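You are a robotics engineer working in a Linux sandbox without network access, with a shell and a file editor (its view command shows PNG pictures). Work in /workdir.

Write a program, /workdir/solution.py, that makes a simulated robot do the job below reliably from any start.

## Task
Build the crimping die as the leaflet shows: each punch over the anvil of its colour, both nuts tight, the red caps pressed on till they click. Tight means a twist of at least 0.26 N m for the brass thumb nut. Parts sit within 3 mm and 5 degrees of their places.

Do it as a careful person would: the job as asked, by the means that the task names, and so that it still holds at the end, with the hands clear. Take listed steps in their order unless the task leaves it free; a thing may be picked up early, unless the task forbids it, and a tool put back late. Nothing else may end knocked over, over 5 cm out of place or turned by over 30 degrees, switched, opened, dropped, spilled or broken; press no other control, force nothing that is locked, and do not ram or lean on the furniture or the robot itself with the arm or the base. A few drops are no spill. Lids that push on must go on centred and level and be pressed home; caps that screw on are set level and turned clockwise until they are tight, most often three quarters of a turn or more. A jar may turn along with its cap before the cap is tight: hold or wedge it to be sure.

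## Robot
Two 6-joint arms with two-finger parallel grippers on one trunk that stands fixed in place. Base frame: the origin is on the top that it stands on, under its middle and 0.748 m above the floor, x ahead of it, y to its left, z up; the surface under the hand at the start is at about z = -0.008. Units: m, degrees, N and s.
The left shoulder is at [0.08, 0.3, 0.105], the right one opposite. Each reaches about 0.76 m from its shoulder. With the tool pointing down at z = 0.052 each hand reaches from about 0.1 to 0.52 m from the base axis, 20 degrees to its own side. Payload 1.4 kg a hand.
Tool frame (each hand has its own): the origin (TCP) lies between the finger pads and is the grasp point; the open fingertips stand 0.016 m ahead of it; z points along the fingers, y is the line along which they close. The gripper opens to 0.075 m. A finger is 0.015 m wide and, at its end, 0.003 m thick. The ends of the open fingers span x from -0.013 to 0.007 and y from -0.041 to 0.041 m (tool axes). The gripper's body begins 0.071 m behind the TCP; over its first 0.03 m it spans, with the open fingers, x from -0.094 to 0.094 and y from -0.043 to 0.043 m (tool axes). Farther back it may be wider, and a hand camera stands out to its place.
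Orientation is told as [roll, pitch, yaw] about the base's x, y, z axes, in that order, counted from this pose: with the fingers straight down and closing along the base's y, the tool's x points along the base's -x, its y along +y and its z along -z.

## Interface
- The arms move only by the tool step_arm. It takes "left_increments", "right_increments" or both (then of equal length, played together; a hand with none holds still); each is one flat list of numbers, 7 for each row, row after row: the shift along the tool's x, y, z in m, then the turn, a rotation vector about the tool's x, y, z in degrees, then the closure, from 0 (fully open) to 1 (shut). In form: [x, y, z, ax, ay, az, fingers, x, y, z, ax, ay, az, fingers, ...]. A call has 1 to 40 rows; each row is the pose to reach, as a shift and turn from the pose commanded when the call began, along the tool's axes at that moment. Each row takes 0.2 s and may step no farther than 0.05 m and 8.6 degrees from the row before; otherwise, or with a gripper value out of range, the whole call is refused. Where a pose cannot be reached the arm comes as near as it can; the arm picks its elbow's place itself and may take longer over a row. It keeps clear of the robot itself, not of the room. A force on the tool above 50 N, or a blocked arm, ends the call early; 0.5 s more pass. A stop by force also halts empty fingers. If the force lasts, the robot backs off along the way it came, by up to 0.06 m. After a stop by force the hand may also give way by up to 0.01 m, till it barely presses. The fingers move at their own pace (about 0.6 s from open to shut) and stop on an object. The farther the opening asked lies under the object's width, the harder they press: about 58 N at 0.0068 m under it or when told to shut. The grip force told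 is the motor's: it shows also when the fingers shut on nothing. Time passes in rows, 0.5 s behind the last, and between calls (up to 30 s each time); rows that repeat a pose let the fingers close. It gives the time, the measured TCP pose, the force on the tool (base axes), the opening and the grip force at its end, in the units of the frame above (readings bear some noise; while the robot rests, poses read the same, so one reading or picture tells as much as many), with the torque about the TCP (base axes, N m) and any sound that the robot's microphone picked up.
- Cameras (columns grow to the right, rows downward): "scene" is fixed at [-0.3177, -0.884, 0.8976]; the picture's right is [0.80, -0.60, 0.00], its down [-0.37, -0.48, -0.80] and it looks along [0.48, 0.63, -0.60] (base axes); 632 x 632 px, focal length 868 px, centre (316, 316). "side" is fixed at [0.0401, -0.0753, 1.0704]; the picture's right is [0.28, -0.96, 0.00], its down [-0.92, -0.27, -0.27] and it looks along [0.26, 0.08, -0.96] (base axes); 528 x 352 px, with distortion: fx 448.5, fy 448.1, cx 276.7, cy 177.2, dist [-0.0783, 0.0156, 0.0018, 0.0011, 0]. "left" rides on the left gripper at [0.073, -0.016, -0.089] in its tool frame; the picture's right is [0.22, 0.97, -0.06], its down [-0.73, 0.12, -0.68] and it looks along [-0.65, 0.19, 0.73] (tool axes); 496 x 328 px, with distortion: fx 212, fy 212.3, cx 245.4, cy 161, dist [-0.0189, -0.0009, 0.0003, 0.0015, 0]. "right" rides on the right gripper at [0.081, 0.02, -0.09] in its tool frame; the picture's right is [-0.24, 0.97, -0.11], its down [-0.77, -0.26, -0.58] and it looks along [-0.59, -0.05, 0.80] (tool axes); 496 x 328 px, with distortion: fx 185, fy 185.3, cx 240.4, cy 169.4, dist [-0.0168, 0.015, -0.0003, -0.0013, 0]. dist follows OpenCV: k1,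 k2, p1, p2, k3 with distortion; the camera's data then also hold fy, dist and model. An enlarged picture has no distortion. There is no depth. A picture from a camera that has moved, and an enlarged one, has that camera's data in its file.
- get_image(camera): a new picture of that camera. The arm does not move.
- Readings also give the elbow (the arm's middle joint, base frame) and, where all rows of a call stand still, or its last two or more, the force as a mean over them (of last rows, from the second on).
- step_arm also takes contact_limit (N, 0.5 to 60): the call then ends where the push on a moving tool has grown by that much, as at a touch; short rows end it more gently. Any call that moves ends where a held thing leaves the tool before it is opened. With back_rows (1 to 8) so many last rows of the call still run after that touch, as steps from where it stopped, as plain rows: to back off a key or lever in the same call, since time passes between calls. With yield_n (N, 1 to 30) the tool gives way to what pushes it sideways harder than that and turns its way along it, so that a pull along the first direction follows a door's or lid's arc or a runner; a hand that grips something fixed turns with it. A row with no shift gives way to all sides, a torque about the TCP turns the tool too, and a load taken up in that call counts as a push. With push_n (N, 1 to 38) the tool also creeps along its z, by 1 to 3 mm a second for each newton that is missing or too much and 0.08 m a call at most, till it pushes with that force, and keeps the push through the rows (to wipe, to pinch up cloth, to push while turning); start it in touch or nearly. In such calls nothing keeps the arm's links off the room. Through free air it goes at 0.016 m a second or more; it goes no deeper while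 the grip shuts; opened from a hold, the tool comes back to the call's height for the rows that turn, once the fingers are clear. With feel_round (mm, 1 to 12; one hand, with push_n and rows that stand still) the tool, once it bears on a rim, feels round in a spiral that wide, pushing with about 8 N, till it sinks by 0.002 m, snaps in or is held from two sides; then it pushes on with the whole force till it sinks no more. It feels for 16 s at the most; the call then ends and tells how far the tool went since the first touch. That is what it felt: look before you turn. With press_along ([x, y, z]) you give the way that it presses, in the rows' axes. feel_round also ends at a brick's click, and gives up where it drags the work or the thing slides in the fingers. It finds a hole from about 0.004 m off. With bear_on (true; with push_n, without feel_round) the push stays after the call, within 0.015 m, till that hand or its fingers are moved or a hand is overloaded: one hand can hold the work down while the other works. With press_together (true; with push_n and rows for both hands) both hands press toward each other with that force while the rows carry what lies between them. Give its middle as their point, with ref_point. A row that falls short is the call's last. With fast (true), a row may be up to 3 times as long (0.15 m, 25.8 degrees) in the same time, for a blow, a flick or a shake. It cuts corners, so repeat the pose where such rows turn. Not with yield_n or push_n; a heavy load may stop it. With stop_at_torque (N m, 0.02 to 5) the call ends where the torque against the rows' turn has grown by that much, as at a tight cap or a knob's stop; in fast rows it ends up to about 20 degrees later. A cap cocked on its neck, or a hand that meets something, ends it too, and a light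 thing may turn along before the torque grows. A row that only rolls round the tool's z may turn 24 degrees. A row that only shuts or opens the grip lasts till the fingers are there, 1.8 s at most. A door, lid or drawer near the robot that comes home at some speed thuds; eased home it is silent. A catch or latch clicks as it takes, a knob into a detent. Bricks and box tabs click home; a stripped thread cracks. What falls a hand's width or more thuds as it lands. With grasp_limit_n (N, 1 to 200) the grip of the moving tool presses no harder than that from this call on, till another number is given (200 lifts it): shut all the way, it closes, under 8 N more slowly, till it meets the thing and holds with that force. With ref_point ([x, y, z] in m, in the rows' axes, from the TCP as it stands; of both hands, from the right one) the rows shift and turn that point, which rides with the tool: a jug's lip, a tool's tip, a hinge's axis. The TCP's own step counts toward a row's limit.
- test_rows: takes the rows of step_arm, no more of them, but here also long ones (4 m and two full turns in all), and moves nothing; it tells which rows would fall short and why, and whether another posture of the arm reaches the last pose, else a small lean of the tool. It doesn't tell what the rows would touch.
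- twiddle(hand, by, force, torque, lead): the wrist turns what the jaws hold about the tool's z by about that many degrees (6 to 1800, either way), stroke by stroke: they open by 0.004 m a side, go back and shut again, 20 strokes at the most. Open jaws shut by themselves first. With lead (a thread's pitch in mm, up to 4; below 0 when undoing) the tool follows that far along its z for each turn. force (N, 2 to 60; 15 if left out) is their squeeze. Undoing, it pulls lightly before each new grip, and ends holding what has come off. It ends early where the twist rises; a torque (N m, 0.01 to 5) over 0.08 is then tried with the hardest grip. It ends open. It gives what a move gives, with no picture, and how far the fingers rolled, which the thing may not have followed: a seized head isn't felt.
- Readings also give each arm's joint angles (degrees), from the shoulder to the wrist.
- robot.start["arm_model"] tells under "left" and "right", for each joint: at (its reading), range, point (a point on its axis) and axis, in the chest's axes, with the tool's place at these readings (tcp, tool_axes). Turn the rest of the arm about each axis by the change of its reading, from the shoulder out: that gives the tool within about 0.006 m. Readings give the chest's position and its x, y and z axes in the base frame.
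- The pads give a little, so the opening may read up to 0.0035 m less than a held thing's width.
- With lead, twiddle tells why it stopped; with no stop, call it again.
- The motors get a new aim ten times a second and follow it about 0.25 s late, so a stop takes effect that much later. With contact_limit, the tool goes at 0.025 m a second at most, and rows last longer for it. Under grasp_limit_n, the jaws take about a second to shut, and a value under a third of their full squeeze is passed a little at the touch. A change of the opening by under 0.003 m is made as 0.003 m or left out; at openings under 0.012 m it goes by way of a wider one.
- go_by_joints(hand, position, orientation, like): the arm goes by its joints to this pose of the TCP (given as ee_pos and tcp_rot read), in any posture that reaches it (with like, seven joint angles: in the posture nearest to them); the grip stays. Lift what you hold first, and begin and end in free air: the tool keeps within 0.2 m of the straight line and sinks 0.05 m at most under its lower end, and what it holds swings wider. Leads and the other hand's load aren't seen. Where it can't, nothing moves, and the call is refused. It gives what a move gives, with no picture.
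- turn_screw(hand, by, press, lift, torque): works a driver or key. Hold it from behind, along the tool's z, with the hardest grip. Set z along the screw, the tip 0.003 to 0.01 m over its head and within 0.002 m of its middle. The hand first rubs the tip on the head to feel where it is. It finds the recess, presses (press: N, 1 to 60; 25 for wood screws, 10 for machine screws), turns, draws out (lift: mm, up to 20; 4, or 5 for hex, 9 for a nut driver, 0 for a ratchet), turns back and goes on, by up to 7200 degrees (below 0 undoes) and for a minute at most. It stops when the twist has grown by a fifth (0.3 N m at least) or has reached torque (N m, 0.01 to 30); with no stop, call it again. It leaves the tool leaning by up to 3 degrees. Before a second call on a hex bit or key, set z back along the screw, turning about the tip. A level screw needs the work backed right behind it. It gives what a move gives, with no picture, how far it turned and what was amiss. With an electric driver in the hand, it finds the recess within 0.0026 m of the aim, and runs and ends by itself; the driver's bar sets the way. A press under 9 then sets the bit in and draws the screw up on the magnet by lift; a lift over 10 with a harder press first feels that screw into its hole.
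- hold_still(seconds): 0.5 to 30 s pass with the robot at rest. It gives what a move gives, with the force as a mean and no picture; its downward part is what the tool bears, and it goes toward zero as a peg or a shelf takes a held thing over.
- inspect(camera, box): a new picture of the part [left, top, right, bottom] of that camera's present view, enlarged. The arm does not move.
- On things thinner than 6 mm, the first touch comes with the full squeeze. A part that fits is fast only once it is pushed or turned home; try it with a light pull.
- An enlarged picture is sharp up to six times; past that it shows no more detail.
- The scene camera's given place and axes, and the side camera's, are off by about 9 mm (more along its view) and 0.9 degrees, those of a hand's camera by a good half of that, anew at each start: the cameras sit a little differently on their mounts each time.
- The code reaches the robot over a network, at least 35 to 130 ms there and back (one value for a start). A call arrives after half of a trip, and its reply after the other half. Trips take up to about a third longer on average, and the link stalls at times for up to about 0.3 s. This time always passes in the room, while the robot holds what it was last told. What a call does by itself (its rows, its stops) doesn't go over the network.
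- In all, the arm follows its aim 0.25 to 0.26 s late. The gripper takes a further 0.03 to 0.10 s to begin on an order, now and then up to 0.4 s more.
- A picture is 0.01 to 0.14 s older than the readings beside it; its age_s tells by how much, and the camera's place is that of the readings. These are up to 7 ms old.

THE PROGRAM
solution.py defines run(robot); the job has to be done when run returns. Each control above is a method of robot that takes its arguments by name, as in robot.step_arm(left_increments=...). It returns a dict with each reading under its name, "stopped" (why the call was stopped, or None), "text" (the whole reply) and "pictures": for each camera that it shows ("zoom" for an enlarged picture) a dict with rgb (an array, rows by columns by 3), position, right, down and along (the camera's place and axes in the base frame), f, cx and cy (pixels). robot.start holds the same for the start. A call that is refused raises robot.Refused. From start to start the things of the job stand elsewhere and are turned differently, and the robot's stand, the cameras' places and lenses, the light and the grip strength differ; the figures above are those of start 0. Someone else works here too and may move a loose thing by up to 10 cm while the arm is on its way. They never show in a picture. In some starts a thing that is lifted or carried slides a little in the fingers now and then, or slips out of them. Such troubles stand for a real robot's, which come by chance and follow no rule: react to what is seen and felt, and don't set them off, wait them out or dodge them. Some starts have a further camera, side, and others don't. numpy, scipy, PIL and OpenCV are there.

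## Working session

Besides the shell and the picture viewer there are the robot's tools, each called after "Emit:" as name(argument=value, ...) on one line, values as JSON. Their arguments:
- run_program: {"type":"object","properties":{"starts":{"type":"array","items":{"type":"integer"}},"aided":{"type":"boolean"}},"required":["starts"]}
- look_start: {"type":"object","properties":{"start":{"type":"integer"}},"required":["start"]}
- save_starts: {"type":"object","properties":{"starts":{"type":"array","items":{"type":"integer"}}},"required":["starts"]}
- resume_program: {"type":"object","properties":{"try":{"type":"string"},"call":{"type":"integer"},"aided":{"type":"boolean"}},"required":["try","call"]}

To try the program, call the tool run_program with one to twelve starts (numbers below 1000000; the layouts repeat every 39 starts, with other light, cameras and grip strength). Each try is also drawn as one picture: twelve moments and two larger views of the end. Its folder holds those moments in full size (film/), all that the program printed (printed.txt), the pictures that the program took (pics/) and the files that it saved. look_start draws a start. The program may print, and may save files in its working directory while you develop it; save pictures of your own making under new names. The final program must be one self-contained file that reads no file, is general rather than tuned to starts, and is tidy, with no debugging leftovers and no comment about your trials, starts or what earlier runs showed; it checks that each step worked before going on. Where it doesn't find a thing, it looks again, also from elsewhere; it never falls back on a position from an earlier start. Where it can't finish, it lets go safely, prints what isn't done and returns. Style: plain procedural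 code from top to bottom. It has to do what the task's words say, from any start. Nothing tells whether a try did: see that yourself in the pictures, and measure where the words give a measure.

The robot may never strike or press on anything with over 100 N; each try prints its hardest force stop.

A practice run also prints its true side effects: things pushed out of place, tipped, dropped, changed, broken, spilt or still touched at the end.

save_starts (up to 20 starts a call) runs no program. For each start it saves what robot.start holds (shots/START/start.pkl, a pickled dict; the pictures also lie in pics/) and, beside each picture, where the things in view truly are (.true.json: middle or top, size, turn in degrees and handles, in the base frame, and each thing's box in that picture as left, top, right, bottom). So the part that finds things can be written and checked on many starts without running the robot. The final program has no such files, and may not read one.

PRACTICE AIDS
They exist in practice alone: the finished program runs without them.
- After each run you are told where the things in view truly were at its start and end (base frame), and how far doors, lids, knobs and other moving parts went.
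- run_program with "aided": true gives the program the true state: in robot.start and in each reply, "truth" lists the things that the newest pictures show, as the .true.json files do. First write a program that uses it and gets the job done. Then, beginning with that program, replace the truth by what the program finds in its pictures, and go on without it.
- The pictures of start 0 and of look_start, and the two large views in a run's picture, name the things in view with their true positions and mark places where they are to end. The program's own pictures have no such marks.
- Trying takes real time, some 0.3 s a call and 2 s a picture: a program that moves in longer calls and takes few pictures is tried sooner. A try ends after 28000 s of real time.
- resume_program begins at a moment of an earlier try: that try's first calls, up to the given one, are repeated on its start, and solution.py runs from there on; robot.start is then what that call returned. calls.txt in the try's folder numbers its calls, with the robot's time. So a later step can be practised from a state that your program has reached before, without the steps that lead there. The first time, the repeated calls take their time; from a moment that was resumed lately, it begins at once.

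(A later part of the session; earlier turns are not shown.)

```bash
cd /workdir && cat src/j_run.py
```

```text
# ---------------------------------------------------------------- the job

def begin(robot):
    S.__dict__.clear()
    S.robot, S.reading, S.random = robot, robot.start, np.random.default_rng(0)
    S.errors = {hand: np.zeros(len(ERROR_SPREAD)) for hand in SIDE}
    S.cameras = robot.start["pictures"]
    S.bracket = {hand: inv(read_tool(hand)) @ camera_pose(S.cameras[hand]) for hand in SIDE}
    S.aim = {hand: read_tool(hand) for hand in SIDE}
    S.grip, S.in_hand, S.closure, S.held = {}, {}, dict.fromkeys(SIDE, 0.0), dict.fromkeys(SIDE)
    S.scale, S.things, S.barred, S.adrift = 1.0, [], {hand: [] for hand in SIDE}, set()
    S.shoe = SimpleNamespace(kind="shoe", rest=np.eye(4), pose=np.eye(4))
    S.steps, S.done = leaflet_steps(), 0
    # Until the bench has been seen, the arms stay high over its far side.
    S.room = [upright_block(1.48, 0, 1, 2, 0.16), upright_block(1.54, 0, 1, 2, 0.3)]


def free_hand(hand):
    """Sets down what the hand holds, opens it and lifts it off the bench."""
    thing = S.held[hand]
    if holding(hand):
        set_down(hand, [spot @ S.grip[hand].rest for spot in free_spots(thing, tool_now(hand)[:2, 3])])
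    if holding(hand):
        glide(hand, up(tool_aimed(hand), -corners_of(thing)[:, 2].min()), 0.005, contact_limit=6)
    if S.held[hand]:
        let_go(hand, LIFT)
    set_fingers(hand, max(opening(hand) + SPARE_TO_LEAVE, 0.03))
    if tool_aimed(hand)[2, 3] < 0.065:
        lift_off(hand, 0.07 - tool_aimed(hand)[2, 3])


def set_part(job):
    """Fetches a part of this step's kind and sets it on its seat."""
    for _ in range(12):
        loose = [thing for thing in loose_things() if thing.kind == job.kind]
        if not loose:
            return False
        plans = [plan_seating(thing, thing.pose, job) for thing in loose if upright(thing)]
        direct = min(filter(None, plans), key=lambda plan: plan.cost, default=None)
        plan = direct or (plan_stopover(loose[0], job) if upright(loose[0]) else plan_righting(loose[0]))
        if not plan:
            search(loose[0])
            continue
        taken, fallen = take(plan), not upright(plan.thing)
        if taken and direct and insert(plan.hand, job) and seated(plan.hand, job, plan.thing):
            job.thing = plan.thing
            return True
        moved = taken and not direct and set_down(plan.hand, [plan.goal[None]])
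        if not moved:
            S.barred[plan.hand].append(joints_for(plan.hand, plan.start @ plan.grip.tool))
            free_hand(plan.hand)
        if fallen or not moved:
            search(plan.thing)
    return False


def build():
    """Takes the leaflet's steps in their order, as far as they succeed."""
    for hand in SIDE:
        take_aim(hand)
        play(hand, links(hand, joint_line(hand, joints_aimed(hand), folded(0)))[3])
    if not survey():
        print("The die shoe was not found.")
        return
    S.steps = leaflet_steps()
    for job in S.steps:
        if not set_part(job) or job.kind == "nut" and not any(tighten(job) for _ in range(4)):
            return
        S.done += 1


def stand_clear():
    for hand in SIDE:
        free_hand(hand)
    for hand in SIDE:
        park(hand)


def run(robot):
    begin(robot)
    for stage in (build, stand_clear):
        try:
            stage()
        except robot.Refused as refusal:
            print("The robot refused a move:", refusal)
    left = [job.kind for job in S.steps[S.done:]]
    print("Not done: " + ", ".join(left) if left else "The die is built.")
```

```bash
cd /workdir && cat src/d_motion.py src/h_handle.py
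```

```text
# ---------------------------------------------------------------- keeping clear

PARKED = 0.8
OVER_PARTS, OVER_ALL = 0.05, 0.135


def upright_block(x, y, hx, hy, height, rounding=0.0):
    return shift(x, y, height / 2), np.array([hx, hy, height / 2]), rounding


def robot_blocks():
    """The robot's mast and the feet of its arms, as (pose, half size, rounding)."""
    blocks = [upright_block(0, 0, 0.062, 0.062, 0.065, 0.062), upright_block(0, 0, 0.05, 0.05, 0.12, 0.05),
              (shift(-0.11, 0, 0.39) @ turn(1, -0.36), np.array([0.034, 0.034, 0.32]), 0.034)]
    for hand in SIDE:
        x, y = (mount(hand, S.errors[hand]) @ foot(hand))[:2, 3]
        blocks += [upright_block(x, y, 0.046, 0.101, 0.01), upright_block(x, y, 0.042, 0.102, 0.072, 0.01),
                   (shift(x, y, 0.112), np.array([0.063, 0.063, 0.04]), 0.063)]
    return blocks


def blocks_of(thing):
    return [(thing.pose @ shift(*T[:3, 3] * (S.scale - 1)) @ T, half * S.scale, rounding * S.scale)
            for T, half, rounding in SHAPES[thing.kind].blocks]


def obstacles(hand, but=(), parked=False):
    """All that this hand has to keep clear of, with the other arm as it stands or parked."""
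    blocks = robot_blocks() + S.room
    for thing in S.things:
        if not any(thing is other for other in (*but, *S.held.values())):
            blocks += blocks_of(thing)
    other = OTHER[hand]
    q = folded(SIDE[other] * PARKED) if parked else joints_aimed(other)
    centres, radii = arm_balls(other, q[None], opening(other))
    blocks += [(shift(*c), np.full(3, r + 0.015), r + 0.015) for c, r in zip(centres[0], radii) if r > 0.017]
    return blocks + [(true_tool(other, q) @ shift(-0.04, 0, -0.035), np.array([0.07, 0.08, 0.07]), 0.03)]


@lru_cache(maxsize=None)
def gripper_balls(gap_mm):
    """Balls (x, y, z, radius) that cover the fingers and the gripper's body."""
    balls = []
    for z in (15.5, 11, 6, 0, -6, -12, -20, -28, -38, -48, -58):
        back, thick = np.interp(z, [-58, -44, 16], [-94, -61, -5]), np.interp(z, [-58, -12, 16], [25, 7.5, 3])
        for x in np.linspace(6.5, back, int((6.5 - back) / (7 if z > -15 else 12)) + 2):
            balls += [(x, g * (gap_mm / 2 + y), z, 0) for g in (-1, 1) for y in (0, thick)]
    balls += [(x, y, -77, 15) for x in np.linspace(-82, -5, 6) for y in np.linspace(-32, 32, 5)]
    balls += [(-44, 0, z, 33) for z in (-108, -138, -166)] + [(-78, 0, -102, 16)]
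    return np.array(balls) / 1000


def arm_balls(hand, qs, gap):
    """Centres and radii of the balls that cover an arm, for each of the postures qs."""
    shoulder, elbow, wrist, tool = true_links(hand, qs)
    camera = apply(lens(hand), np.array([0, 0, -0.013]))
    balls = np.vstack([gripper_balls(round(gap * 1000)), np.r_[camera, 0.019],
                       np.linspace([0, 0, -0.115, 0.009], np.r_[camera, 0.009], 6)])
    parts, radii = [apply(tool, balls[:, :3])], [balls[:, 3]]
    parts.append(apply(wrist, np.array([[0, 0, 0], [0.06, 0, -WRIST]])))
    radii.append([0.048, 0.043])
    for a, b, shares in ((wrist, elbow, (0.2, 0.4, 0.6, 0.8, 1)), (shoulder, elbow, (0.75, 0.52, 0.3))):
        parts.append(np.stack([a[:, :3, 3] + t * (b - a)[:, :3, 3] for t in shares], 1))
        radii.append([0.05] * len(shares))
    return np.concatenate(parts, 1), np.concatenate(radii)


def distance_to(blocks, points, radii, most=0.03):
    """For each row of points, the least gap between its balls and the blocks, up to most."""
    gaps = np.full(len(points), most)
    low, high = (points - radii[:, None]).min(1) - most, (points + radii[:, None]).max(1) + most
    for T, half, rounding in blocks:
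        span = abs(T[:3, :3]) @ half
        near = np.flatnonzero(((low < T[:3, 3] + span) & (high > T[:3, 3] - span)).all(1))
        if len(near):
            d = abs((points[near] - T[:3, 3]) @ T[:3, :3]) - half + [rounding, rounding, 0]
            across = np.hypot(np.maximum(d[..., 0], 0), np.maximum(d[..., 1], 0)) - rounding
            across += np.minimum(np.maximum(d[..., 0], d[..., 1]), 0)
            gap = np.hypot(np.maximum(across, 0), np.maximum(d[..., 2], 0))
            gap += np.minimum(np.maximum(across, d[..., 2]), 0)
            gaps[near] = np.minimum(gaps[near], (gap - radii).min(1))
    return gaps


def clearance(hand, qs, blocks, gap, load=None):
    """The least gap between the arm, with the points of its load, and the blocks, the bench or its own upper arm."""
    points, radii = arm_balls(hand, qs, gap)
    to_itself = norm(points[:, -48:-10, None] - points[:, None, -4:], axis=3).min(2) - radii[-48:-10] - 0.042
    points, radii = points[:, :-3], radii[:-3]
    if load is not None:
        points = np.concatenate([points, apply(true_tool(hand, qs), load)], 1)
        radii = np.r_[radii, np.zeros(len(load))]
    return np.min([distance_to(blocks, points, radii), (points[..., 2] - radii).min(1), to_itself.min(1)], 0)


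def admitted(hand, qs):
    """Whether the robot's own guard lets the arm take these postures. Those it doesn't are barred from plans."""
    points, radii = arm_balls(hand, qs, 0.075)
    if distance_to(robot_blocks(), points[:, :-3], radii[:-3]).min() >= 0.03 or not park(OTHER[hand]):
        return True
    rows = rows_to(hand, links(hand, np.vstack([np.linspace(joints_aimed(hand), qs[0], 8), qs]))[3])
    for before, row in zip(rows, rows[1:]):
        if norm(row[3:6] - before[3:6]) > 180:
            row[3:6] -= 360 * unit(row[3:6])
    text = S.robot.test_rows(**{hand + "_increments": rows.ravel().tolist()})["text"]
    short = [int(row) - 9 for row in re.findall(r"\d+", text.split("(")[0]) if int(row) > 8]
    S.barred[hand] += list(qs[short])
    return not short


def load_of(hand):
    """Points of the held part in the tool's frame."""
    thing = S.held[hand]
    return None if thing is None else apply(S.in_hand[hand], SHAPES[thing.kind].points[::6] * S.scale)


# ---------------------------------------------------------------- moving

def rows_to(hand, aims):
    rows = vec(inv(S.aim[hand]) @ aims)
    return np.c_[rows[:, :3], np.degrees(rows[:, 3:]), np.full(len(rows), S.closure[hand])]


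def play(hand, aims, **options):
    """Moves through tool poses as the robot reads them. False if the robot stopped on the way."""
    aims = np.array(aims)
    while len(aims):
        rows = rows_to(hand, aims[:40])
        n = int(np.argmax(np.r_[norm(rows[:, 3:6], axis=1) > 150, True]))
        S.reading = S.robot.step_arm(**{hand + "_increments": rows[:n].ravel().tolist()}, **options)
        S.aim[hand], aims = aims[n - 1], aims[n:]
        if S.reading["stopped"] or "out of reach" in S.reading["text"]:
            take_aim(hand)
            return False
    return True


def take_aim(hand):
    """Makes the pose where the tool stands the commanded one."""
    S.aim[hand] = read_tool(hand)
    try:
        S.reading = S.robot.go_by_joints(hand=hand, position=list(S.reading[hand + "_ee_pos"]),
                                         orientation=list(S.reading[hand + "_tcp_rot"]))
        S.adrift.discard(hand)
    except S.robot.Refused:
        S.adrift.add(hand)


def joint_line(hand, q0, q1, step=0.04, angle=7.5):
    """Postures from q0 to q1, no more than a row's shift and turn apart."""
    fine = links(hand, np.linspace(q0, q1, 21))[3]
    rate = vec(inv(fine[:-1]) @ fine[1:]) * 20
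    n = int(max(norm(rate[:, :3], axis=1).max() / step, np.degrees(norm(rate[:, 3:], axis=1).max()) / angle)) + 1
    return np.linspace(q0, q1, n + 1)[1:]


def tool_line(A, B, step, angle=6.0):
    """Tool poses on the straight way from A to B."""
    way = vec(inv(A) @ B)
    n = int(max(norm(way[:3]) / step, np.degrees(norm(way[3:])) / angle)) + 1
    return A @ unvec(np.linspace(0, 1, n + 1)[1:, None] * way)


def follow(hand, poses, **options):
    """Moves the true tool through these poses."""
    qs = joints_for(hand, np.array(poses))
    if joint_room(qs).min() < -3:
        return False
    return play(hand, links(hand, np.clip(qs, JOINT_LOW, JOINT_HIGH))[3], **options)


def glide(hand, T, step=0.012, **options):
    return follow(hand, tool_line(tool_aimed(hand), T, step), **options)


def up(T, by):
    return shift(z=by) @ T


def move_by(hand, dz, step=0.006):
    return glide(hand, up(tool_aimed(hand), dz), step)


def set_fingers(hand, gap):
    S.closure[hand] = float(np.clip(1 - gap / 0.075, 0, 1))
    return play(hand, [S.aim[hand]] * 2)


def raised(hand, q, by):
    """The posture that has the tool higher, leaning outward as far as that needs."""
    higher = joints_for(hand, shift(z=by) @ true_tool(hand, q))
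    if higher[2] < JOINT_LOW[2]:
        higher = q - [0, by / 0.45, 0, 0, 0, 0]
    return np.clip(higher, JOINT_LOW + 0.02, JOINT_HIGH - 0.02)


def folded(swing, roll=0.0):
    return np.r_[swing, np.radians([-22, 92, 76, 0]), roll]


def find_way(hand, q0, q1, height):
    """Postures that lead from q0 to q1 clear of everything, or None. Ways are grown from both ends till two meet.
    As things may have been moved, they rise steeply from their ends and stay above height."""
    gap, load = max(opening(hand), 0.075 * (1 - S.closure[hand])), load_of(hand)
    ends, blocks, slab = np.array([q0, q1]), obstacles(hand), [(shift(z=height - 1), np.array([2, 2, 1.0]), 0.0)]
    room_at_ends, over_at_ends = (clearance(hand, ends, these, gap, load) for these in (blocks, slab))
    places = links(hand, ends)[3][:, :2, 3]

    def free(a, b):
        fine = joint_line(hand, a, b, 0.01, 3)
        room = np.minimum(0.014, (room_at_ends + 0.04 * norm(fine[:, None] - ends, axis=2)).min(1) - 0.001)
        aside = norm(links(hand, fine)[3][:, None, :2, 3] - places, axis=2)
        over = np.minimum(0, (over_at_ends + aside).min(1) - 0.025)
        return all((clearance(hand, fine[part], these, gap, load) >= wanted[part]).all()
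                   for these, wanted, part in ((slab, over, np.s_[::-3]), (blocks, room, np.s_[::-6]), (blocks, room, np.s_[:])))

    def length(stops):
        return sum(len(joint_line(hand, a, b, 0.01, 3)) + 1 for a, b in zip(stops, stops[1:]))

    trees, tried = [[[q0]], [[q1]]], set()
    for n in range(-1, 40):
        for tree, q in zip(trees, ends) if n >= 0 else ():
            way = tree[-1] if n < 6 else tree[S.random.integers(len(tree))]
            if n < 6:
                new = ([raised(hand, q, by) for by in (0.025, 0.05, 0.09, 0.14)] + [folded(q[0], q[5]), folded(0)])[n]
            else:
                new = way[-1] + S.random.normal(0, 0.5, 6) * S.random.uniform(0.1, 1) * [1, 0.6, 0.6, 0.6, 0.3, 1]
            if joint_room(new) > 0 and free(way[-1], new):
                tree.append([q, new] if free(q, new) else way + [new])
        routes = {(i, j): a + b[::-1] for i, a in enumerate(trees[0]) for j, b in enumerate(trees[1])}
        for i, j in sorted(set(routes) - tried, key=lambda key: length(routes[key]))[:12]:
            stops = routes[i, j]
            if free(trees[0][i][-1], trees[1][j][-1]):
                return np.vstack([joint_line(hand, a, b) for a, b in zip(stops, stops[1:])])
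        tried = set(routes)
    return None


def travel(hand, q):
    """Goes to the posture q round whatever is in the way, and over all that may lie about on the bench."""
    for height in (OVER_ALL, OVER_PARTS):
        way = find_way(hand, joints_aimed(hand), q, height)
        if way is not None:
            break
    else:
        return False
    last = way[-2] if len(way) > 1 else joints_aimed(hand)
    arrived = play(hand, links(hand, np.vstack([way[:-1], q + 0.3 * (last - q), q]))[3])
    if arrived and hand in S.adrift:
        take_aim(hand)
        return play(hand, links(hand, joint_line(hand, joints_aimed(hand), q))[3])
    return arrived


def park(hand):
    """Folds the arm out of the other's way."""
    q = folded(SIDE[hand] * PARKED)
    return abs(joints_aimed(hand) - q).max() < 0.01 or any(travel(hand, q) for _ in range(3))


# ---------------------------------------------------------------- taking and setting down

def lead_now(hand):
    """How far the command stands off the tool, in the tool's frame."""
    return vec(inv(tool_now(hand)) @ tool_aimed(hand))


def close_in(hand, poses):
    """Goes through the tool poses one by one, correcting the command by the readings."""
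    lead = 0.6 * lead_now(hand)
    for pose in poses:
        if not glide(hand, pose @ unvec(lead), 0.006):
            return False
        lead += 0.5 * vec(inv(tool_now(hand)) @ pose)
    return True


def through(hand, poses, step=0.004):
    stops = [tool_aimed(hand), *poses]
    return follow(hand, np.vstack([tool_line(a, b, step) for a, b in zip(stops, stops[1:])]))


def take(plan):
    """Picks the thing up. False if it is not where it was, or does not stay in the fingers."""
    hand, thing, grip = plan.hand, plan.thing, plan.grip
    thing.pose = plan.start
    over = min(corners_of(thing)[:, 2].max() + HOVER - (plan.start @ grip.tool @ shift(z=0.016))[2, 3], 0.035)
    S.closure[hand] = max(0.0, 1 - (grip.width + SPARE_TO_TAKE) / 0.075)
    if not (park(OTHER[hand]) and travel(hand, joints_for(hand, up(thing.pose @ grip.tool, LIFT)))):
        return False
    for doubt, heights in ((0.008, [over]), (0.003, [over - 0.007, 0.005, 0])):
        fit = look_at(hand, thing, doubt, lying(thing.rest, (5, 5, 1.2), (0.4, 0.4, 4)))
        if fit.quality < 0.45 or fit.shown < 0.7:
            return False
        thing.pose = on_bench(fit.pose, thing.rest)
        if not close_in(hand, up(fit.pose @ grip.tool, np.array(heights))):
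            return False
    set_fingers(hand, grip.width + 0.004)
    set_fingers(hand, 0)
    if not grip.width - 0.005 < opening(hand) < grip.width + 0.002:
        return False
    S.held[hand], S.grip[hand], S.in_hand[hand] = thing, grip, inv(tool_now(hand)) @ fit.pose
    measure_held(hand)
    return move_by(hand, LIFT, 0.009)


def holding(hand):
    return S.held[hand] is not None and opening(hand) > 0.003


def measure_held(hand):
    """Finds how the held part sits. The pads keep it centred and square, but it can slide and swivel between them."""
    tool = S.grip[hand].tool
    S.in_hand[hand] = unvec(vec(S.in_hand[hand] @ tool) * [1, 0, 1, 0, 1, 0]) @ inv(tool)
    arm = lever(shift(z=-0.01) @ S.in_hand[hand])
    for doubt, slide, swivel, enough in ((0.003, 1.5, 3, 0.55), (0.01, 6, 12, 0.45)):
        fit = look_at(hand, S.held[hand], doubt, arm.T @ within([slide, 0.2, slide], [0.5, swivel, 0.5]) @ arm)
        if fit.quality > enough and holding(hand):
            S.in_hand[hand] = inv(tool_now(hand)) @ fit.pose
            return True
    return False


def lift_off(hand, rise):
    """Draws the open hand straight up."""
    top = up(tool_aimed(hand), rise)
    return any(glide(hand, top, 0.01) for _ in range(2))


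def let_go(hand, rise):
    thing = S.held[hand]
    thing.pose, S.held[hand] = pose_of(thing), None
    set_fingers(hand, max(opening(hand), S.grip[hand].width - 0.001) + SPARE_TO_LEAVE + 0.001)
    return lift_off(hand, rise)


def looks_bare(hand, point):
    """Whether the bench round a point is bare, as far as the fingers and the held part let it be seen."""
    pic, thing = wide_picture(hand), S.held[hand]
    own = silhouette(pic, SHAPES[thing.kind], inv(eye(pic)) @ pose_of(thing) @ scaled(S.scale))
    spot = silhouette(pic, shape([cone(25, 25, 0, 1)], step=50), inv(eye(pic)) @ shift(*point[:2]))
    seen = hues(pic)[spot > morph(own, cv2.MORPH_DILATE, 15)]
    return np.isin(seen, (GREEN, COIL)).sum() >= 0.85 * (seen != UNSEEN).sum()


def set_down(hand, spots):
    """Leaves the held part on the bench, in the easiest pose of the first of these spots that is free."""
    thing, blocks = S.held[hand], obstacles(hand)
    for spot in spots:
        goal, cost = easiest(hand, spot, inv(S.in_hand[hand]), LIFT, opening(hand) + SPARE_TO_LEAVE, blocks)
        if cost == np.inf or not holding(hand):
            continue
        q = joints_for(hand, up(goal, LIFT) @ inv(S.in_hand[hand]))
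        if travel(hand, raised(hand, q, OVER_ALL - LIFT)) and looks_bare(hand, goal[:3, 3]) and travel(hand, q):
            measure_held(hand)
            close_in(hand, up(goal, np.array([0.012, 0.004])) @ inv(S.in_hand[hand]))
            move_by(hand, -0.007, 0.003)
            let_go(hand, LIFT + 0.003)
            thing.rest = S.grip[hand].rest
            thing.pose = on_bench(thing.pose, thing.rest)
            return True
    return False
```

```bash
cd /workdir && cat src/c_vision.py src/g_plan.py; cat dev/harness.py dev/brief.sh
```

```text
# ---------------------------------------------------------------- pictures and edge fitting

def camera_pose(data):
    T = shift(*data["position"])
    T[:3, :3] = Rotation.from_matrix(np.array([data["right"], data["down"], data["along"]]).T).as_matrix()
    return T


def take_picture(hand, window):
    """An undistorted picture of a window of the hand camera, with the arm's readings."""
    data = S.robot.inspect(camera=hand, box=[int(round(v)) for v in window])["pictures"]["zoom"]
    return SimpleNamespace(hand=hand, q=joints_now(hand), gap=opening(hand), rgb=data["rgb"], f=data["f"],
                           centre=np.array([data["cx"], data["cy"]]) - 0.5,
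                           size=np.array(data["rgb"].shape[1::-1]), maps={})


def picture_of(hand, points, margin):
    """A picture just wide enough for these points and a margin, or None if they are out of view."""
    data = S.cameras[hand]
    size = np.array(data["rgb"].shape[1::-1])
    P = apply(inv(tool_now(hand) @ lens(hand)), points)
    depth = np.maximum(P[:, 2:], 0.02)
    u, pad = P[:, :2] / depth * data["f"] + [data["cx"], data["cy"]], margin / depth * data["f"]
    low, high = np.maximum((u - pad).min(0), 0), np.minimum((u + pad).max(0), size)
    if (high - low < 12).any():
        return None
    half = size * np.clip(((high - low) / size).max(), 1 / 6, 1) / 2
    middle = np.clip((low + high) / 2, half, size - half)
    return take_picture(hand, np.r_[middle - half, middle + half])


def eye(pic):
    return true_tool(pic.hand, pic.q) @ lens(pic.hand)


def project(pic, P):
    return P[..., :2] / np.maximum(P[..., 2:], 1e-3) * pic.f + pic.centre


def on_plane(pic, u, z):
    """Where the rays of pixels u meet the level plane at height z."""
    C = eye(pic)
    rays = np.concatenate([(u - pic.centre) / pic.f, np.ones_like(u[..., :1])], -1) @ C[:3, :3].T
    return C[:3, 3] + rays * ((z - C[2, 3]) / np.minimum(rays[..., 2:], -1e-3))


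def inside(pic, u, border=3):
    return ((u > border) & (u < pic.size - 1 - border)).all(-1)


def sample(image, u):
    u = u.astype(np.float32)
    return cv2.remap(image, u[..., 0], u[..., 1], cv2.INTER_LINEAR, borderMode=cv2.BORDER_REPLICATE)


def log_image(pic):
    if "log" not in pic.maps:
        pic.maps["log"] = np.log(cv2.GaussianBlur(pic.rgb.astype(np.float32), (0, 0), 0.7) + 40)
    return pic.maps["log"]


def edge_maps(pic, level):
    """How clearly an edge of each of twelve directions runs through each pixel."""
    if level not in pic.maps:
        image = log_image(pic)
        for _ in range(level):
            image = cv2.pyrDown(image)
        gx, gy = cv2.Sobel(image, -1, 1, 0) / 8, cv2.Sobel(image, -1, 0, 1) / 8
        xx, xy, yy = (gx * gx).sum(2), (gx * gy).sum(2), (gy * gy).sum(2)
        angles = np.arange(12, dtype=np.float32) * np.float32(np.pi / 12)
        g = [np.sqrt(abs(xx * c * c + 2 * xy * c * s + yy * s * s)) for c, s in zip(np.cos(angles), np.sin(angles))]
        maps = [np.maximum(g[i] - 1.5 * g[i - 6] - 0.004, 0) / (g[i] + 0.04) for i in range(12)]
        pic.maps[level] = np.array([np.pad(cv2.GaussianBlur(m, (0, 0), 0.6), 1) * 255 for m in maps], np.uint8)
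    return pic.maps[level]


def hidden(hulls, viewpoint, points, grow):
    """Which points lie behind or in any of the convex hulls."""
    result = np.zeros(len(points), bool)
    for hull in hulls:
        rate = (points - viewpoint) @ hull[:, :3].T
        entering = rate < 0
        t = (hull[:, 3] + grow - hull[:, :3] @ viewpoint) / np.where(entering, rate - 1e-12, rate + 1e-12)
        result |= np.where(entering, t, 0).max(1, initial=0) < np.where(entering, 1, t).min(1, initial=1)
    return result


def edge_points(form, T, idx):
    p = form.points[idx]
    if form.wire.any():
        p = p + form.wire[idx, None] * unit(np.cross(form.steps[idx], p - inv(T)[:3, 3]))
    return p


def visible(form, T, screens=()):
    """The edge samples that show, for a shape at T in the camera's frame."""
    viewpoint = inv(T)[:3, 3]
    v = unit(viewpoint - form.points)
    a, b = (v * form.n1).sum(1), (v * form.n2).sum(1)
    idx = np.flatnonzero(np.where(form.sharp, np.maximum(a, b) > 0.03, a * b < 0))
    idx = idx[~hidden(form.hulls, viewpoint, edge_points(form, T, idx), -1e-4)]
    for other, place, grow in screens:
        idx = idx[~hidden(other.hulls, inv(place)[:3, 3], apply(inv(place) @ T, edge_points(form, T, idx)), grow)]
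    return idx


def finger_screen(pic, grow=0.0008):
    return fingers(round(pic.gap * 2000) / 2), inv(lens(pic.hand)), grow


def outline(pic, form, T, idx):
    """Edge samples in space and in the picture, with their normals and lengths there."""
    P = apply(T, edge_points(form, T, idx))
    u = project(pic, P)
    along = project(pic, P + form.steps[idx] @ T[:3, :3].T) - u
    return P, u, unit(along)[:, ::-1] * [1, -1], norm(along, axis=1)


def slide_search(pic, form, T, reach, level, screens=()):
    """Slides the shape over the picture by up to reach pixels; gives the best score and pose."""
    maps, k = edge_maps(pic, level), 2 ** level
    steps = np.arange(-int(reach / k + 1), int(reach / k + 1) + 1)
    idx = visible(form, T, screens)
    if len(idx) < 12:
        return 0.0, T
    P, u, normal, length = outline(pic, form, T, idx[::len(idx) // 250 + 1])
    weight = length * P[:, 2] ** 2 / norm(P, axis=1)
    direction = np.round(np.arctan2(normal[:, 1], normal[:, 0]) * 12 / np.pi).astype(int) % 12
    cell = np.round(u / k).astype(int) + 1
    x = np.clip(cell[:, :1] + steps, 0, maps.shape[2] - 1)
    y = np.clip(cell[:, 1:] + steps, 0, maps.shape[1] - 1)
    scores = np.tensordot((weight / weight.sum() / 255).astype(np.float32),
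                          maps[direction[:, None, None], y[:, :, None], x[:, None, :]], 1)
    row, column = np.unravel_index(scores.argmax(), scores.shape)
    middle = P.mean(0)
    moved = middle + np.array([steps[column], steps[row], 0]) * k / pic.f * middle[2]
    return float(scores[row, column]), unvec(np.r_[0, 0, 0, np.cross(unit(middle), unit(moved))]) @ T


def edge_offsets(pic, u, normal, reach):
    """How far along each normal the likeliest edge lies, and how much it counts."""
    s = np.arange(-np.ceil(reach) - 2, np.ceil(reach) + 3)
    profile = sample(log_image(pic), u[:, None] + normal[:, None] * s[:, None])
    slope = norm(np.exp(profile[:, 2:]) - np.exp(profile[:, :-2]), axis=2)
    a, b, c = slope[:, :-2], slope[:, 1:-1], slope[:, 2:]
    contrast = norm(profile[:, 3:-1] - profile[:, 1:-3], axis=2) / 2 * ((b >= a) & (b > c))
    best = np.arange(len(u)), (contrast / (contrast + 0.08) * np.exp(-(s[2:-2] / reach) ** 2)).argmax(1)
    offset = s[2:-2][best[1]] + np.clip((a - c)[best] / np.minimum(2 * (a - 2 * b + c)[best], -1e-6), -0.5, 0.5)
    weight = contrast[best] ** 2 / (contrast[best] ** 2 + 0.025 ** 2)
    return offset, weight * inside(pic, u + normal * offset[:, None])


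def within(millimetres, degrees):
    """A prior on a pose: how far it may shift along and turn about each of its own axes."""
    return np.diag(np.r_[np.full(3, 0.001) * millimetres, np.full(3, np.pi / 180) * degrees] ** -2)


def fit_edges(pic, form, T, reach, screens=(), prior=within(20, 12), expected=None):
    """Draws the shape onto the picture's edges. Gives its pose, how well that is
    pinned down (info) and the share of its edges that were found (quality)."""
    start = T if expected is None else expected
    for n, r in enumerate([r for r in reach * 0.75 ** np.arange(12) if r > 2.5] + [2.5] * 3):
        if n % 2 == 0:
            idx = visible(form, T, screens)
        P, u, normal, length = outline(pic, form, T, idx)
        length = np.minimum(length / 8, 1) * inside(pic, u)
        if np.count_nonzero(length) < 12:
            return SimpleNamespace(T=start, info=prior, quality=0.0, shown=0.0)
        offset, weight = edge_offsets(pic, u, normal, r)
        G = np.c_[normal, -(normal * P[:, :2]).sum(1) / P[:, 2]] * pic.f / P[:, 2:] @ T[:3, :3]
        J, drift, step = np.c_[G, np.cross(form.points[idx], G)], vec(inv(start) @ T), np.zeros(6)
        for _ in range(4):
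            w = length * weight / (1 + ((offset - J @ step) / (0.35 * r)) ** 2) ** 2
            info = (J.T * w) @ J + prior
            step = np.linalg.solve(info, (J.T * w) @ offset - prior @ drift)
        T = T @ unvec(step)
    found = (length * weight * (abs(offset - J @ step) < 1.2)).sum()
    return SimpleNamespace(T=T, info=info, quality=found / length.sum(), length=length @ P[:, 2] / pic.f,
                           shown=np.count_nonzero(length) / max(len(visible(form, T)), 1))


def pose_of(thing):
    for hand in SIDE:
        if S.held[hand] is thing:
            return tool_now(hand) @ S.in_hand[hand]
    return thing.pose


def corners_of(thing):
    return apply(pose_of(thing), np.vstack(SHAPES[thing.kind].corners) * S.scale)


def middle_of(thing):
    return apply(pose_of(thing), SHAPES[thing.kind].middle * S.scale)


def screens_for(pic, thing):
    """The fingers and those other things that may stand before this one."""
    view = inv(eye(pic))
    target, screens = apply(view, middle_of(thing)), [finger_screen(pic)]
    for other in S.things:
        at = apply(view, middle_of(other))
        span = SHAPES[other.kind].radius / norm(at) + SHAPES[thing.kind].radius / norm(target)
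        if other is not thing and norm(unit(at) - unit(target)) < span:
            screens.append((SHAPES[other.kind], view @ pose_of(other) @ scaled(S.scale), 0.0006))
    return screens


def fit_thing(pic, thing, doubt, prior):
    """Fits a thing within doubt of where it is believed to be; the fit gets its pose in the world."""
    form, screens = SHAPES[thing.kind], screens_for(pic, thing)
    expected = inv(eye(pic)) @ pose_of(thing) @ scaled(S.scale)
    per_metre = pic.f / norm(apply(expected, form.middle))
    level = int(np.clip(np.log2(per_metre * 0.0008), 0, 3))
    T = slide_search(pic, form, expected, doubt * per_metre, level, screens)[1] if doubt else expected
    fit = fit_edges(pic, form, T, 4 + 0.0008 * per_metre, screens, prior, expected)
    fit.pose, fit.pic = eye(pic) @ fit.T @ scaled(1 / S.scale), pic
    return fit


def look_at(hand, thing, doubt, prior):
    pic = picture_of(hand, corners_of(thing), doubt + 0.003)
    if pic is None:
        return SimpleNamespace(quality=0.0, shown=0.0)
    return fit_thing(pic, thing, doubt, prior)


# ---------------------------------------------------------------- choosing hand and grip

# For each kind: the height of the fingertips, and the ways across it as (turn in degrees, width).
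GRIPS = {"black anvil": (11.5, [(0, 22), (90, 16)]), "gold anvil": (11.5, [(0, 22), (90, 16)]),
         "black punch": (33, [(0, 22), (90, 16)]), "gold punch": (33, [(0, 22), (90, 16)]),
         "guide": (3.5, [(0, 14), (90, 64)]), "collar": (5, [(90, 26)]), "spring": (14, [(90, 27)]),
         "plate": (3.5, [(0, 40)]), "bridge": (5, [(0, 28)]), "nut": (4, [(90, 24)]), "cap": (3.5, [(90, 24)])}
SPARE_TO_TAKE, SPARE_TO_LEAVE, HOVER, LIFT = 0.013, 0.006, 0.012, 0.052


def pads_at(point, azimuth, lean):
    """The tool's pose when the middle of its pads is at the point."""
    return shift(*point) @ turn(2, azimuth) @ DOWN @ turn(1, -lean) @ shift(z=-0.009)


def grips_of(kind):
    """The ways to hold an upright part: the tool's pose in its frame, its width, a cost and how it is left to rest."""
    tips, ways = GRIPS[kind]
    grips = []
    for azimuth, width in ways:
        for lean in np.radians([-36, -28, -20, -10, 0, 7, 14, 21, 28, 35, 43]):
            height = (tips * S.scale + 7 * np.cos(lean) + 7 * abs(np.sin(lean))) / 1000
            grips.append(SimpleNamespace(tool=pads_at([0, 0, height], np.radians(azimuth), lean),
                                         width=width * S.scale / 1000, rest=np.eye(4),
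                                         cost=(lean / 0.35) ** 2 + (width > 50) + 3 * (kind == "nut" and lean != 0)))
    return grips


def fallen_grips(thing, righting):
    """The ways to hold a part that has fallen over, and to leave it as it lies or turned toward upright."""
    (tips, ways), form, rest, grips = GRIPS[thing.kind], SHAPES[thing.kind], thing.rest, []
    waist = np.maximum(apply(rest, np.array([0, 0, max(tips + 3, 13) * S.scale / 1000])), [-1, -1, 0.0125])
    # A part that lies quite flat has a wide base, and settles on it from a slant.
    swing = righting * (tilt_of(rest) if tilt_of(rest) < np.radians(85) else np.radians(78))
    for azimuth, width in ways:
        for across in np.outer([1, -1], (rest @ turn(2, np.radians(azimuth)))[:3, 1]):
            axis = unit(across * [1, 1, 0]) * np.copysign(1, np.cross(across, rest[:3, 2])[2])
            after = unvec(np.r_[0, 0, 0, axis * swing]) @ rest
            lowest = apply(after, np.vstack(form.corners) * S.scale)[:, 2].min()
            after = shift(*-apply(after, form.middle * S.scale)[:2], -lowest) @ after
            if abs(across[2]) > 0.2 or apply(after, form.middle)[2] > 0.028:
                continue
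            for lean in np.radians([-38, -35, -32, 38, 41, 44] if righting else [-20, 0, 15, 30]):
                grips.append(SimpleNamespace(tool=inv(rest) @ pads_at(waist, np.arctan2(-across[0], across[1]), lean),
                                             width=width * S.scale / 1000, rest=after, cost=(lean / 0.35) ** 2))
    return grips


def likenesses(kind, pose):
    """The poses, turned about the upright, in which a part is the same as at this one."""
    n = 1 if abs(pose[2, 2]) < 0.9 else 24 if kind in ROUND else 2
    return pose @ turn(2, np.arange(n) * 2 * np.pi / n)


def descent(hand, tools, rise):
    return joints_for(hand, shift(z=np.r_[0, 0.007, 0.015, np.linspace(0.015, rise, 4)[1:]])[:, None] @ tools)


def easiest(hand, poses, tool, rise, gap, blocks):
    """The pose of a part to which the tool, so placed on it, comes straight down by rise most easily,
    and how awkward that is; infinite if there is none. A part that is held already gets less margin."""
    qs, slack = descent(hand, poses @ tool, rise), S.held[hand] is not None
    room, cost = joint_room(qs).min(0), np.full(len(poses), np.inf)
    ok = room > (-1 if slack else 0.5)
    for q in S.barred[hand]:
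        ok &= (abs(qs - q).max(2) > (0.05 if slack else 0.1)).all(0)
    if ok.any():
        gaps = clearance(hand, qs[:, ok].reshape(-1, 6), blocks, min(gap, 0.075)).reshape(len(qs), -1)
        awkward = ((np.maximum(0.012 - gaps, 0) / 0.009) ** 2).sum(0) + (np.maximum(7 - room[ok], 0) / 4) ** 2
        cost[ok] = np.where(gaps.min(0) > (-0.002 if slack else 0.001), awkward + 0.1 * qs[0, ok, 5] ** 2, np.inf)
    return poses[cost.argmin()], cost.min()


def plan_move(thing, grips, starts, goals, rise=LIFT):
    """The cheapest hand and grip that take the thing at one of the starts and leave it at one of the goals, or None."""
    for _ in range(40):
        plans = []
        for hand in SIDE:
            blocks = obstacles(hand, [thing], parked=True)
            for grip in grips:
                start, take = easiest(hand, starts, grip.tool, LIFT, grip.width + SPARE_TO_TAKE, blocks)
                if take < np.inf:
                    goal, leave = easiest(hand, goals @ grip.rest, grip.tool, rise, grip.width + SPARE_TO_LEAVE, blocks)
                    plans.append(SimpleNamespace(thing=thing, hand=hand, grip=grip, start=start, goal=goal,
                                                 cost=take + leave + grip.cost))
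        plan = min((plan for plan in plans if plan.cost < np.inf), key=lambda plan: plan.cost, default=None)
        if plan is None or all(admitted(plan.hand, descent(plan.hand, pose @ plan.grip.tool, by)[:, 0])
                               for pose, by in ((plan.start, LIFT), (plan.goal, rise))):
            return plan
    return None


def plan_seating(thing, pose, job):
    kind = thing.kind
    return plan_move(thing, grips_of(kind), likenesses(kind, pose), likenesses(kind, seat_of(job)), job.rise)


def free_spots(thing, near):
    """Places for the thing on the bare bench, each as its likenesses, the roomier and nearer ones first."""
    blocks = robot_blocks() + S.room + [block for other in S.things if other is not thing for block in blocks_of(other)]
    poses = np.vstack([flat(*S.spots.T[:2], yaw) for yaw in np.radians([0] if thing.kind in ROUND else [0, 45, 90, 135])])
    points = SHAPES[thing.kind].points[::20]
    room = distance_to(blocks, apply(poses, points), np.zeros(len(points)), 0.045)
    order = np.argsort(norm(poses[:, :2, 3] - near, axis=1) - 5 * room + S.random.uniform(0, 0.12, len(poses)))
    return [likenesses(thing.kind, pose) for pose in poses[order[room[order] > 0.015][:60]]]


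def plan_stopover(thing, job):
    """A move to a place on the bench from where the thing can be brought to its seat, or None."""
    for spot in free_spots(thing, [0.3, 0.25 * (thing.pose + seat_of(job))[1, 3]]):
        plan = plan_move(thing, grips_of(thing.kind), likenesses(thing.kind, thing.pose), spot)
        if plan and plan_seating(thing, plan.goal, job):
            return plan
    return None


def plan_righting(thing):
    """A move that turns a fallen thing toward upright, else one that lays it where that can be done, or None."""
    starts, spots = likenesses(thing.kind, thing.pose), free_spots(thing, [0.3, 0.5 * thing.pose[1, 3]])
    for spot in spots:
        plan = plan_move(thing, fallen_grips(thing, True), starts, spot)
        if plan:
            return plan
    for spot in spots:
        then = plan_move(thing, fallen_grips(thing, True), spot @ thing.rest, spot)
        plan = then and plan_move(thing, fallen_grips(thing, False), starts, then.start[None] @ inv(thing.rest))
        if plan:
            return plan
    return None
import pickle, time, os
np.set_printoptions(suppress=True, precision=2, linewidth=170)
DEV = SimpleNamespace(calls=0, fits=[], truth=None, depth=0, job=None, quiet=0, n=0)
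class Counted:
    def __init__(self, robot): self.robot = robot; self.start = robot.start; self.Refused = robot.Refused
    def __getattr__(self, name):
        f = getattr(self.robot, name)
        def call(**k):
            try: r = f(**k)
            except self.Refused as e:
                log('REFUSED', name, e); raise
            DEV.calls += 1
            if r.get('truth'): DEV.truth = r['truth']
            extra = [l for l in r['text'].split('\n') if not l.startswith(('left_', 'right_', 'chest', 'time_s', 'left joints', 'right joints', 'every row'))] if name not in ('inspect', 'get_image') else []
            if extra: log('  TEXT', name, ' | '.join(extra)[:400])
            return r
        return call
def log(*a):
    with open('log.txt', 'a') as f: print(DEV.calls, *a, file=f)
def mm(T):
    v = vec(T); return np.r_[v[:3] * 1000, np.degrees(v[3:])]
def checkpoint(name):
    pickle.dump((DEV.calls, {k: v for k, v in S.__dict__.items() if k != 'robot' and not k.startswith('dbg')}), open(f'ck_{DEV.calls}.pkl', 'wb')); log('CHECKPOINT', name)
def restore(robot, path):
    DEV.calls, d = pickle.load(open(path, 'rb')); S.__dict__.update(d); S.robot = Counted(robot)
def packed(pic, ext='.png'):
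    p = SimpleNamespace(**pic.__dict__); p.maps = {}; p.rgb = cv2.imencode(ext, pic.rgb)[1]; return p
def _wrap_fit(f):
    def g(pic, thing, doubt, prior):
        before = pose_of(thing); fit = f(pic, thing, doubt, prior)
        if DEV.quiet: return fit
        held = any(t is thing for t in S.held.values())
        log(f'  fit#{len(DEV.fits)} {thing.kind}{" held" * held} q {fit.quality:.2f} shown {fit.shown:.2f}', mm(inv(before) @ fit.pose))
        DEV.fits.append(dict(pic=packed(pic), kind=thing.kind, T=fit.T, held=held, eye=eye(pic), lens=lens(pic.hand), before=before, scale=S.scale, q=fit.quality,
                             truth=DEV.truth, call=DEV.calls, others=[(t.kind, pose_of(t)) for t in S.things if t is not thing]))
        return fit
    return g
fit_thing = _wrap_fit(fit_thing)
def around(name, before=None, after=None):
    if name not in globals(): return
    f = globals()[name]
    def g(*a, **k):
        if before: before(*a)
        r = f(*a, **k)
        if after: after(r, *a)
        return r
    globals()[name] = g
for _n in 'travel follow take insert hover enter seated slide_home press_on start_nut tighten run_down draw_tight set_down calibrate sight_die measure_seat measure_held admitted plan_stopover park plan_righting find_way looks_bare'.split():
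    around(_n, after=lambda r, *a, n=_n: (r is None or r is False or r is np.False_) and log('  FAILED', n))
def at(hand):
    if S.held[hand] and DEV.job: log('   at', mm(inv(seat_of(DEV.job)) @ pose_of(S.held[hand]))[:3], 'lag %.1f' % (1000 * (tool_now(hand) - tool_aimed(hand))[2, 3]), S.reading[hand + '_ft_force'], opening(hand))
def thing_text(t): return '%s(%d,%d,%d%s)' % (t.kind, *middle_of(t)[:2] * 1000, np.degrees(yaw_of(t.pose @ inv(t.rest))), '' if upright(t) else ' tilt %d' % np.degrees(tilt_of(t.rest)))
def _ft0(pictures): DEV.quiet += 1; DEV.n = len(S.things); S.dbg = []; DEV.pre = pickle.dumps({k: v for k, v in S.__dict__.items() if k != 'robot'})
def _ft1(r, pictures):
    DEV.quiet -= 1; log('FOUND', [thing_text(t) + ' %.2f' % max([s for s, u in S.dbg if u is t], default=0) for t in S.things[DEV.n:]], 'missing', missing())
    pickle.dump(dict(S=pickle.loads(DEV.pre), pics=[packed(p) for p in pictures]), open(f'wide_{DEV.calls}.pkl', 'wb'))
around('find_things', _ft0, _ft1)
around('judge', lambda *a: setattr(DEV, 'quiet', DEV.quiet + 1), lambda *a: setattr(DEV, 'quiet', DEV.quiet - 1))
around('through', after=lambda r, hand, *a: at(hand))
for _n in ('slide_home', 'start_nut', 'push'): around(_n, after=lambda r, hand, *a: at(hand))
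around('take', lambda p: log('JOB', thing_text(p.thing), p.hand, 'cost %.1f width %.1f lean %.0f' % (p.cost, p.grip.width * 1000, 180 - np.degrees(tilt_of(p.start @ p.grip.tool))), np.degrees(joints_for(p.hand, p.start @ p.grip.tool)).round()),
       lambda r, p: log('  width', opening(p.hand), S.reading[p.hand + '_finger_force']))
def _sp(job): DEV.job = job; checkpoint('before ' + job.kind)
around('set_part', _sp)
around('search', lambda t: log('SEARCH', thing_text(t)))
around('search_die', lambda *a: log('SEARCH die'), lambda *a: log('  die', thing_text(S.shoe)))
around('set_down', lambda *a: log('SETDOWN'))
around('twist', after=lambda r, hand: log('   twist %.2f %.2f' % (r, S.reading[hand + '_ft_torque'][2]), opening(hand)))
around('draw_tight', lambda h, s, w: log('DRAW', h, len(s), 'lean %.0f' % (180 - np.degrees(tilt_of(s[0])))))
around('sight_mark', after=lambda r, hand, rolls: log('  views', hand, [round(float(f.quality), 2) for f in r]))
around('calibrate_on', after=lambda r, mark, *a: log('CAL', mark.kind, r and len(r), r and mm(mark.pose), round(S.scale, 3), S.sightings and np.round(adjust()).astype(int)))
def dump_fits(): pickle.dump(DEV.fits, open('fits.pkl', 'wb'))
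_run = run
def run(robot):
    t0 = time.time()
    try: _run(Counted(robot))
    finally: dump_fits(); log('END', S.done, round(time.time() - t0), round(time.process_time()), round(S.reading['time_s']))
#!/bin/bash
for d in /workdir/runs/$1*; do echo "== $(basename $d)"; grep -E "${2:-FAILED|SEARCH|SETDOWN|END|REFUSED|TEXT|missing ...}" $d/log.txt | grep -v -E "torque grew|heard: snap$" | cut -c1-${3:-170} | head -${4:-25}; done
```

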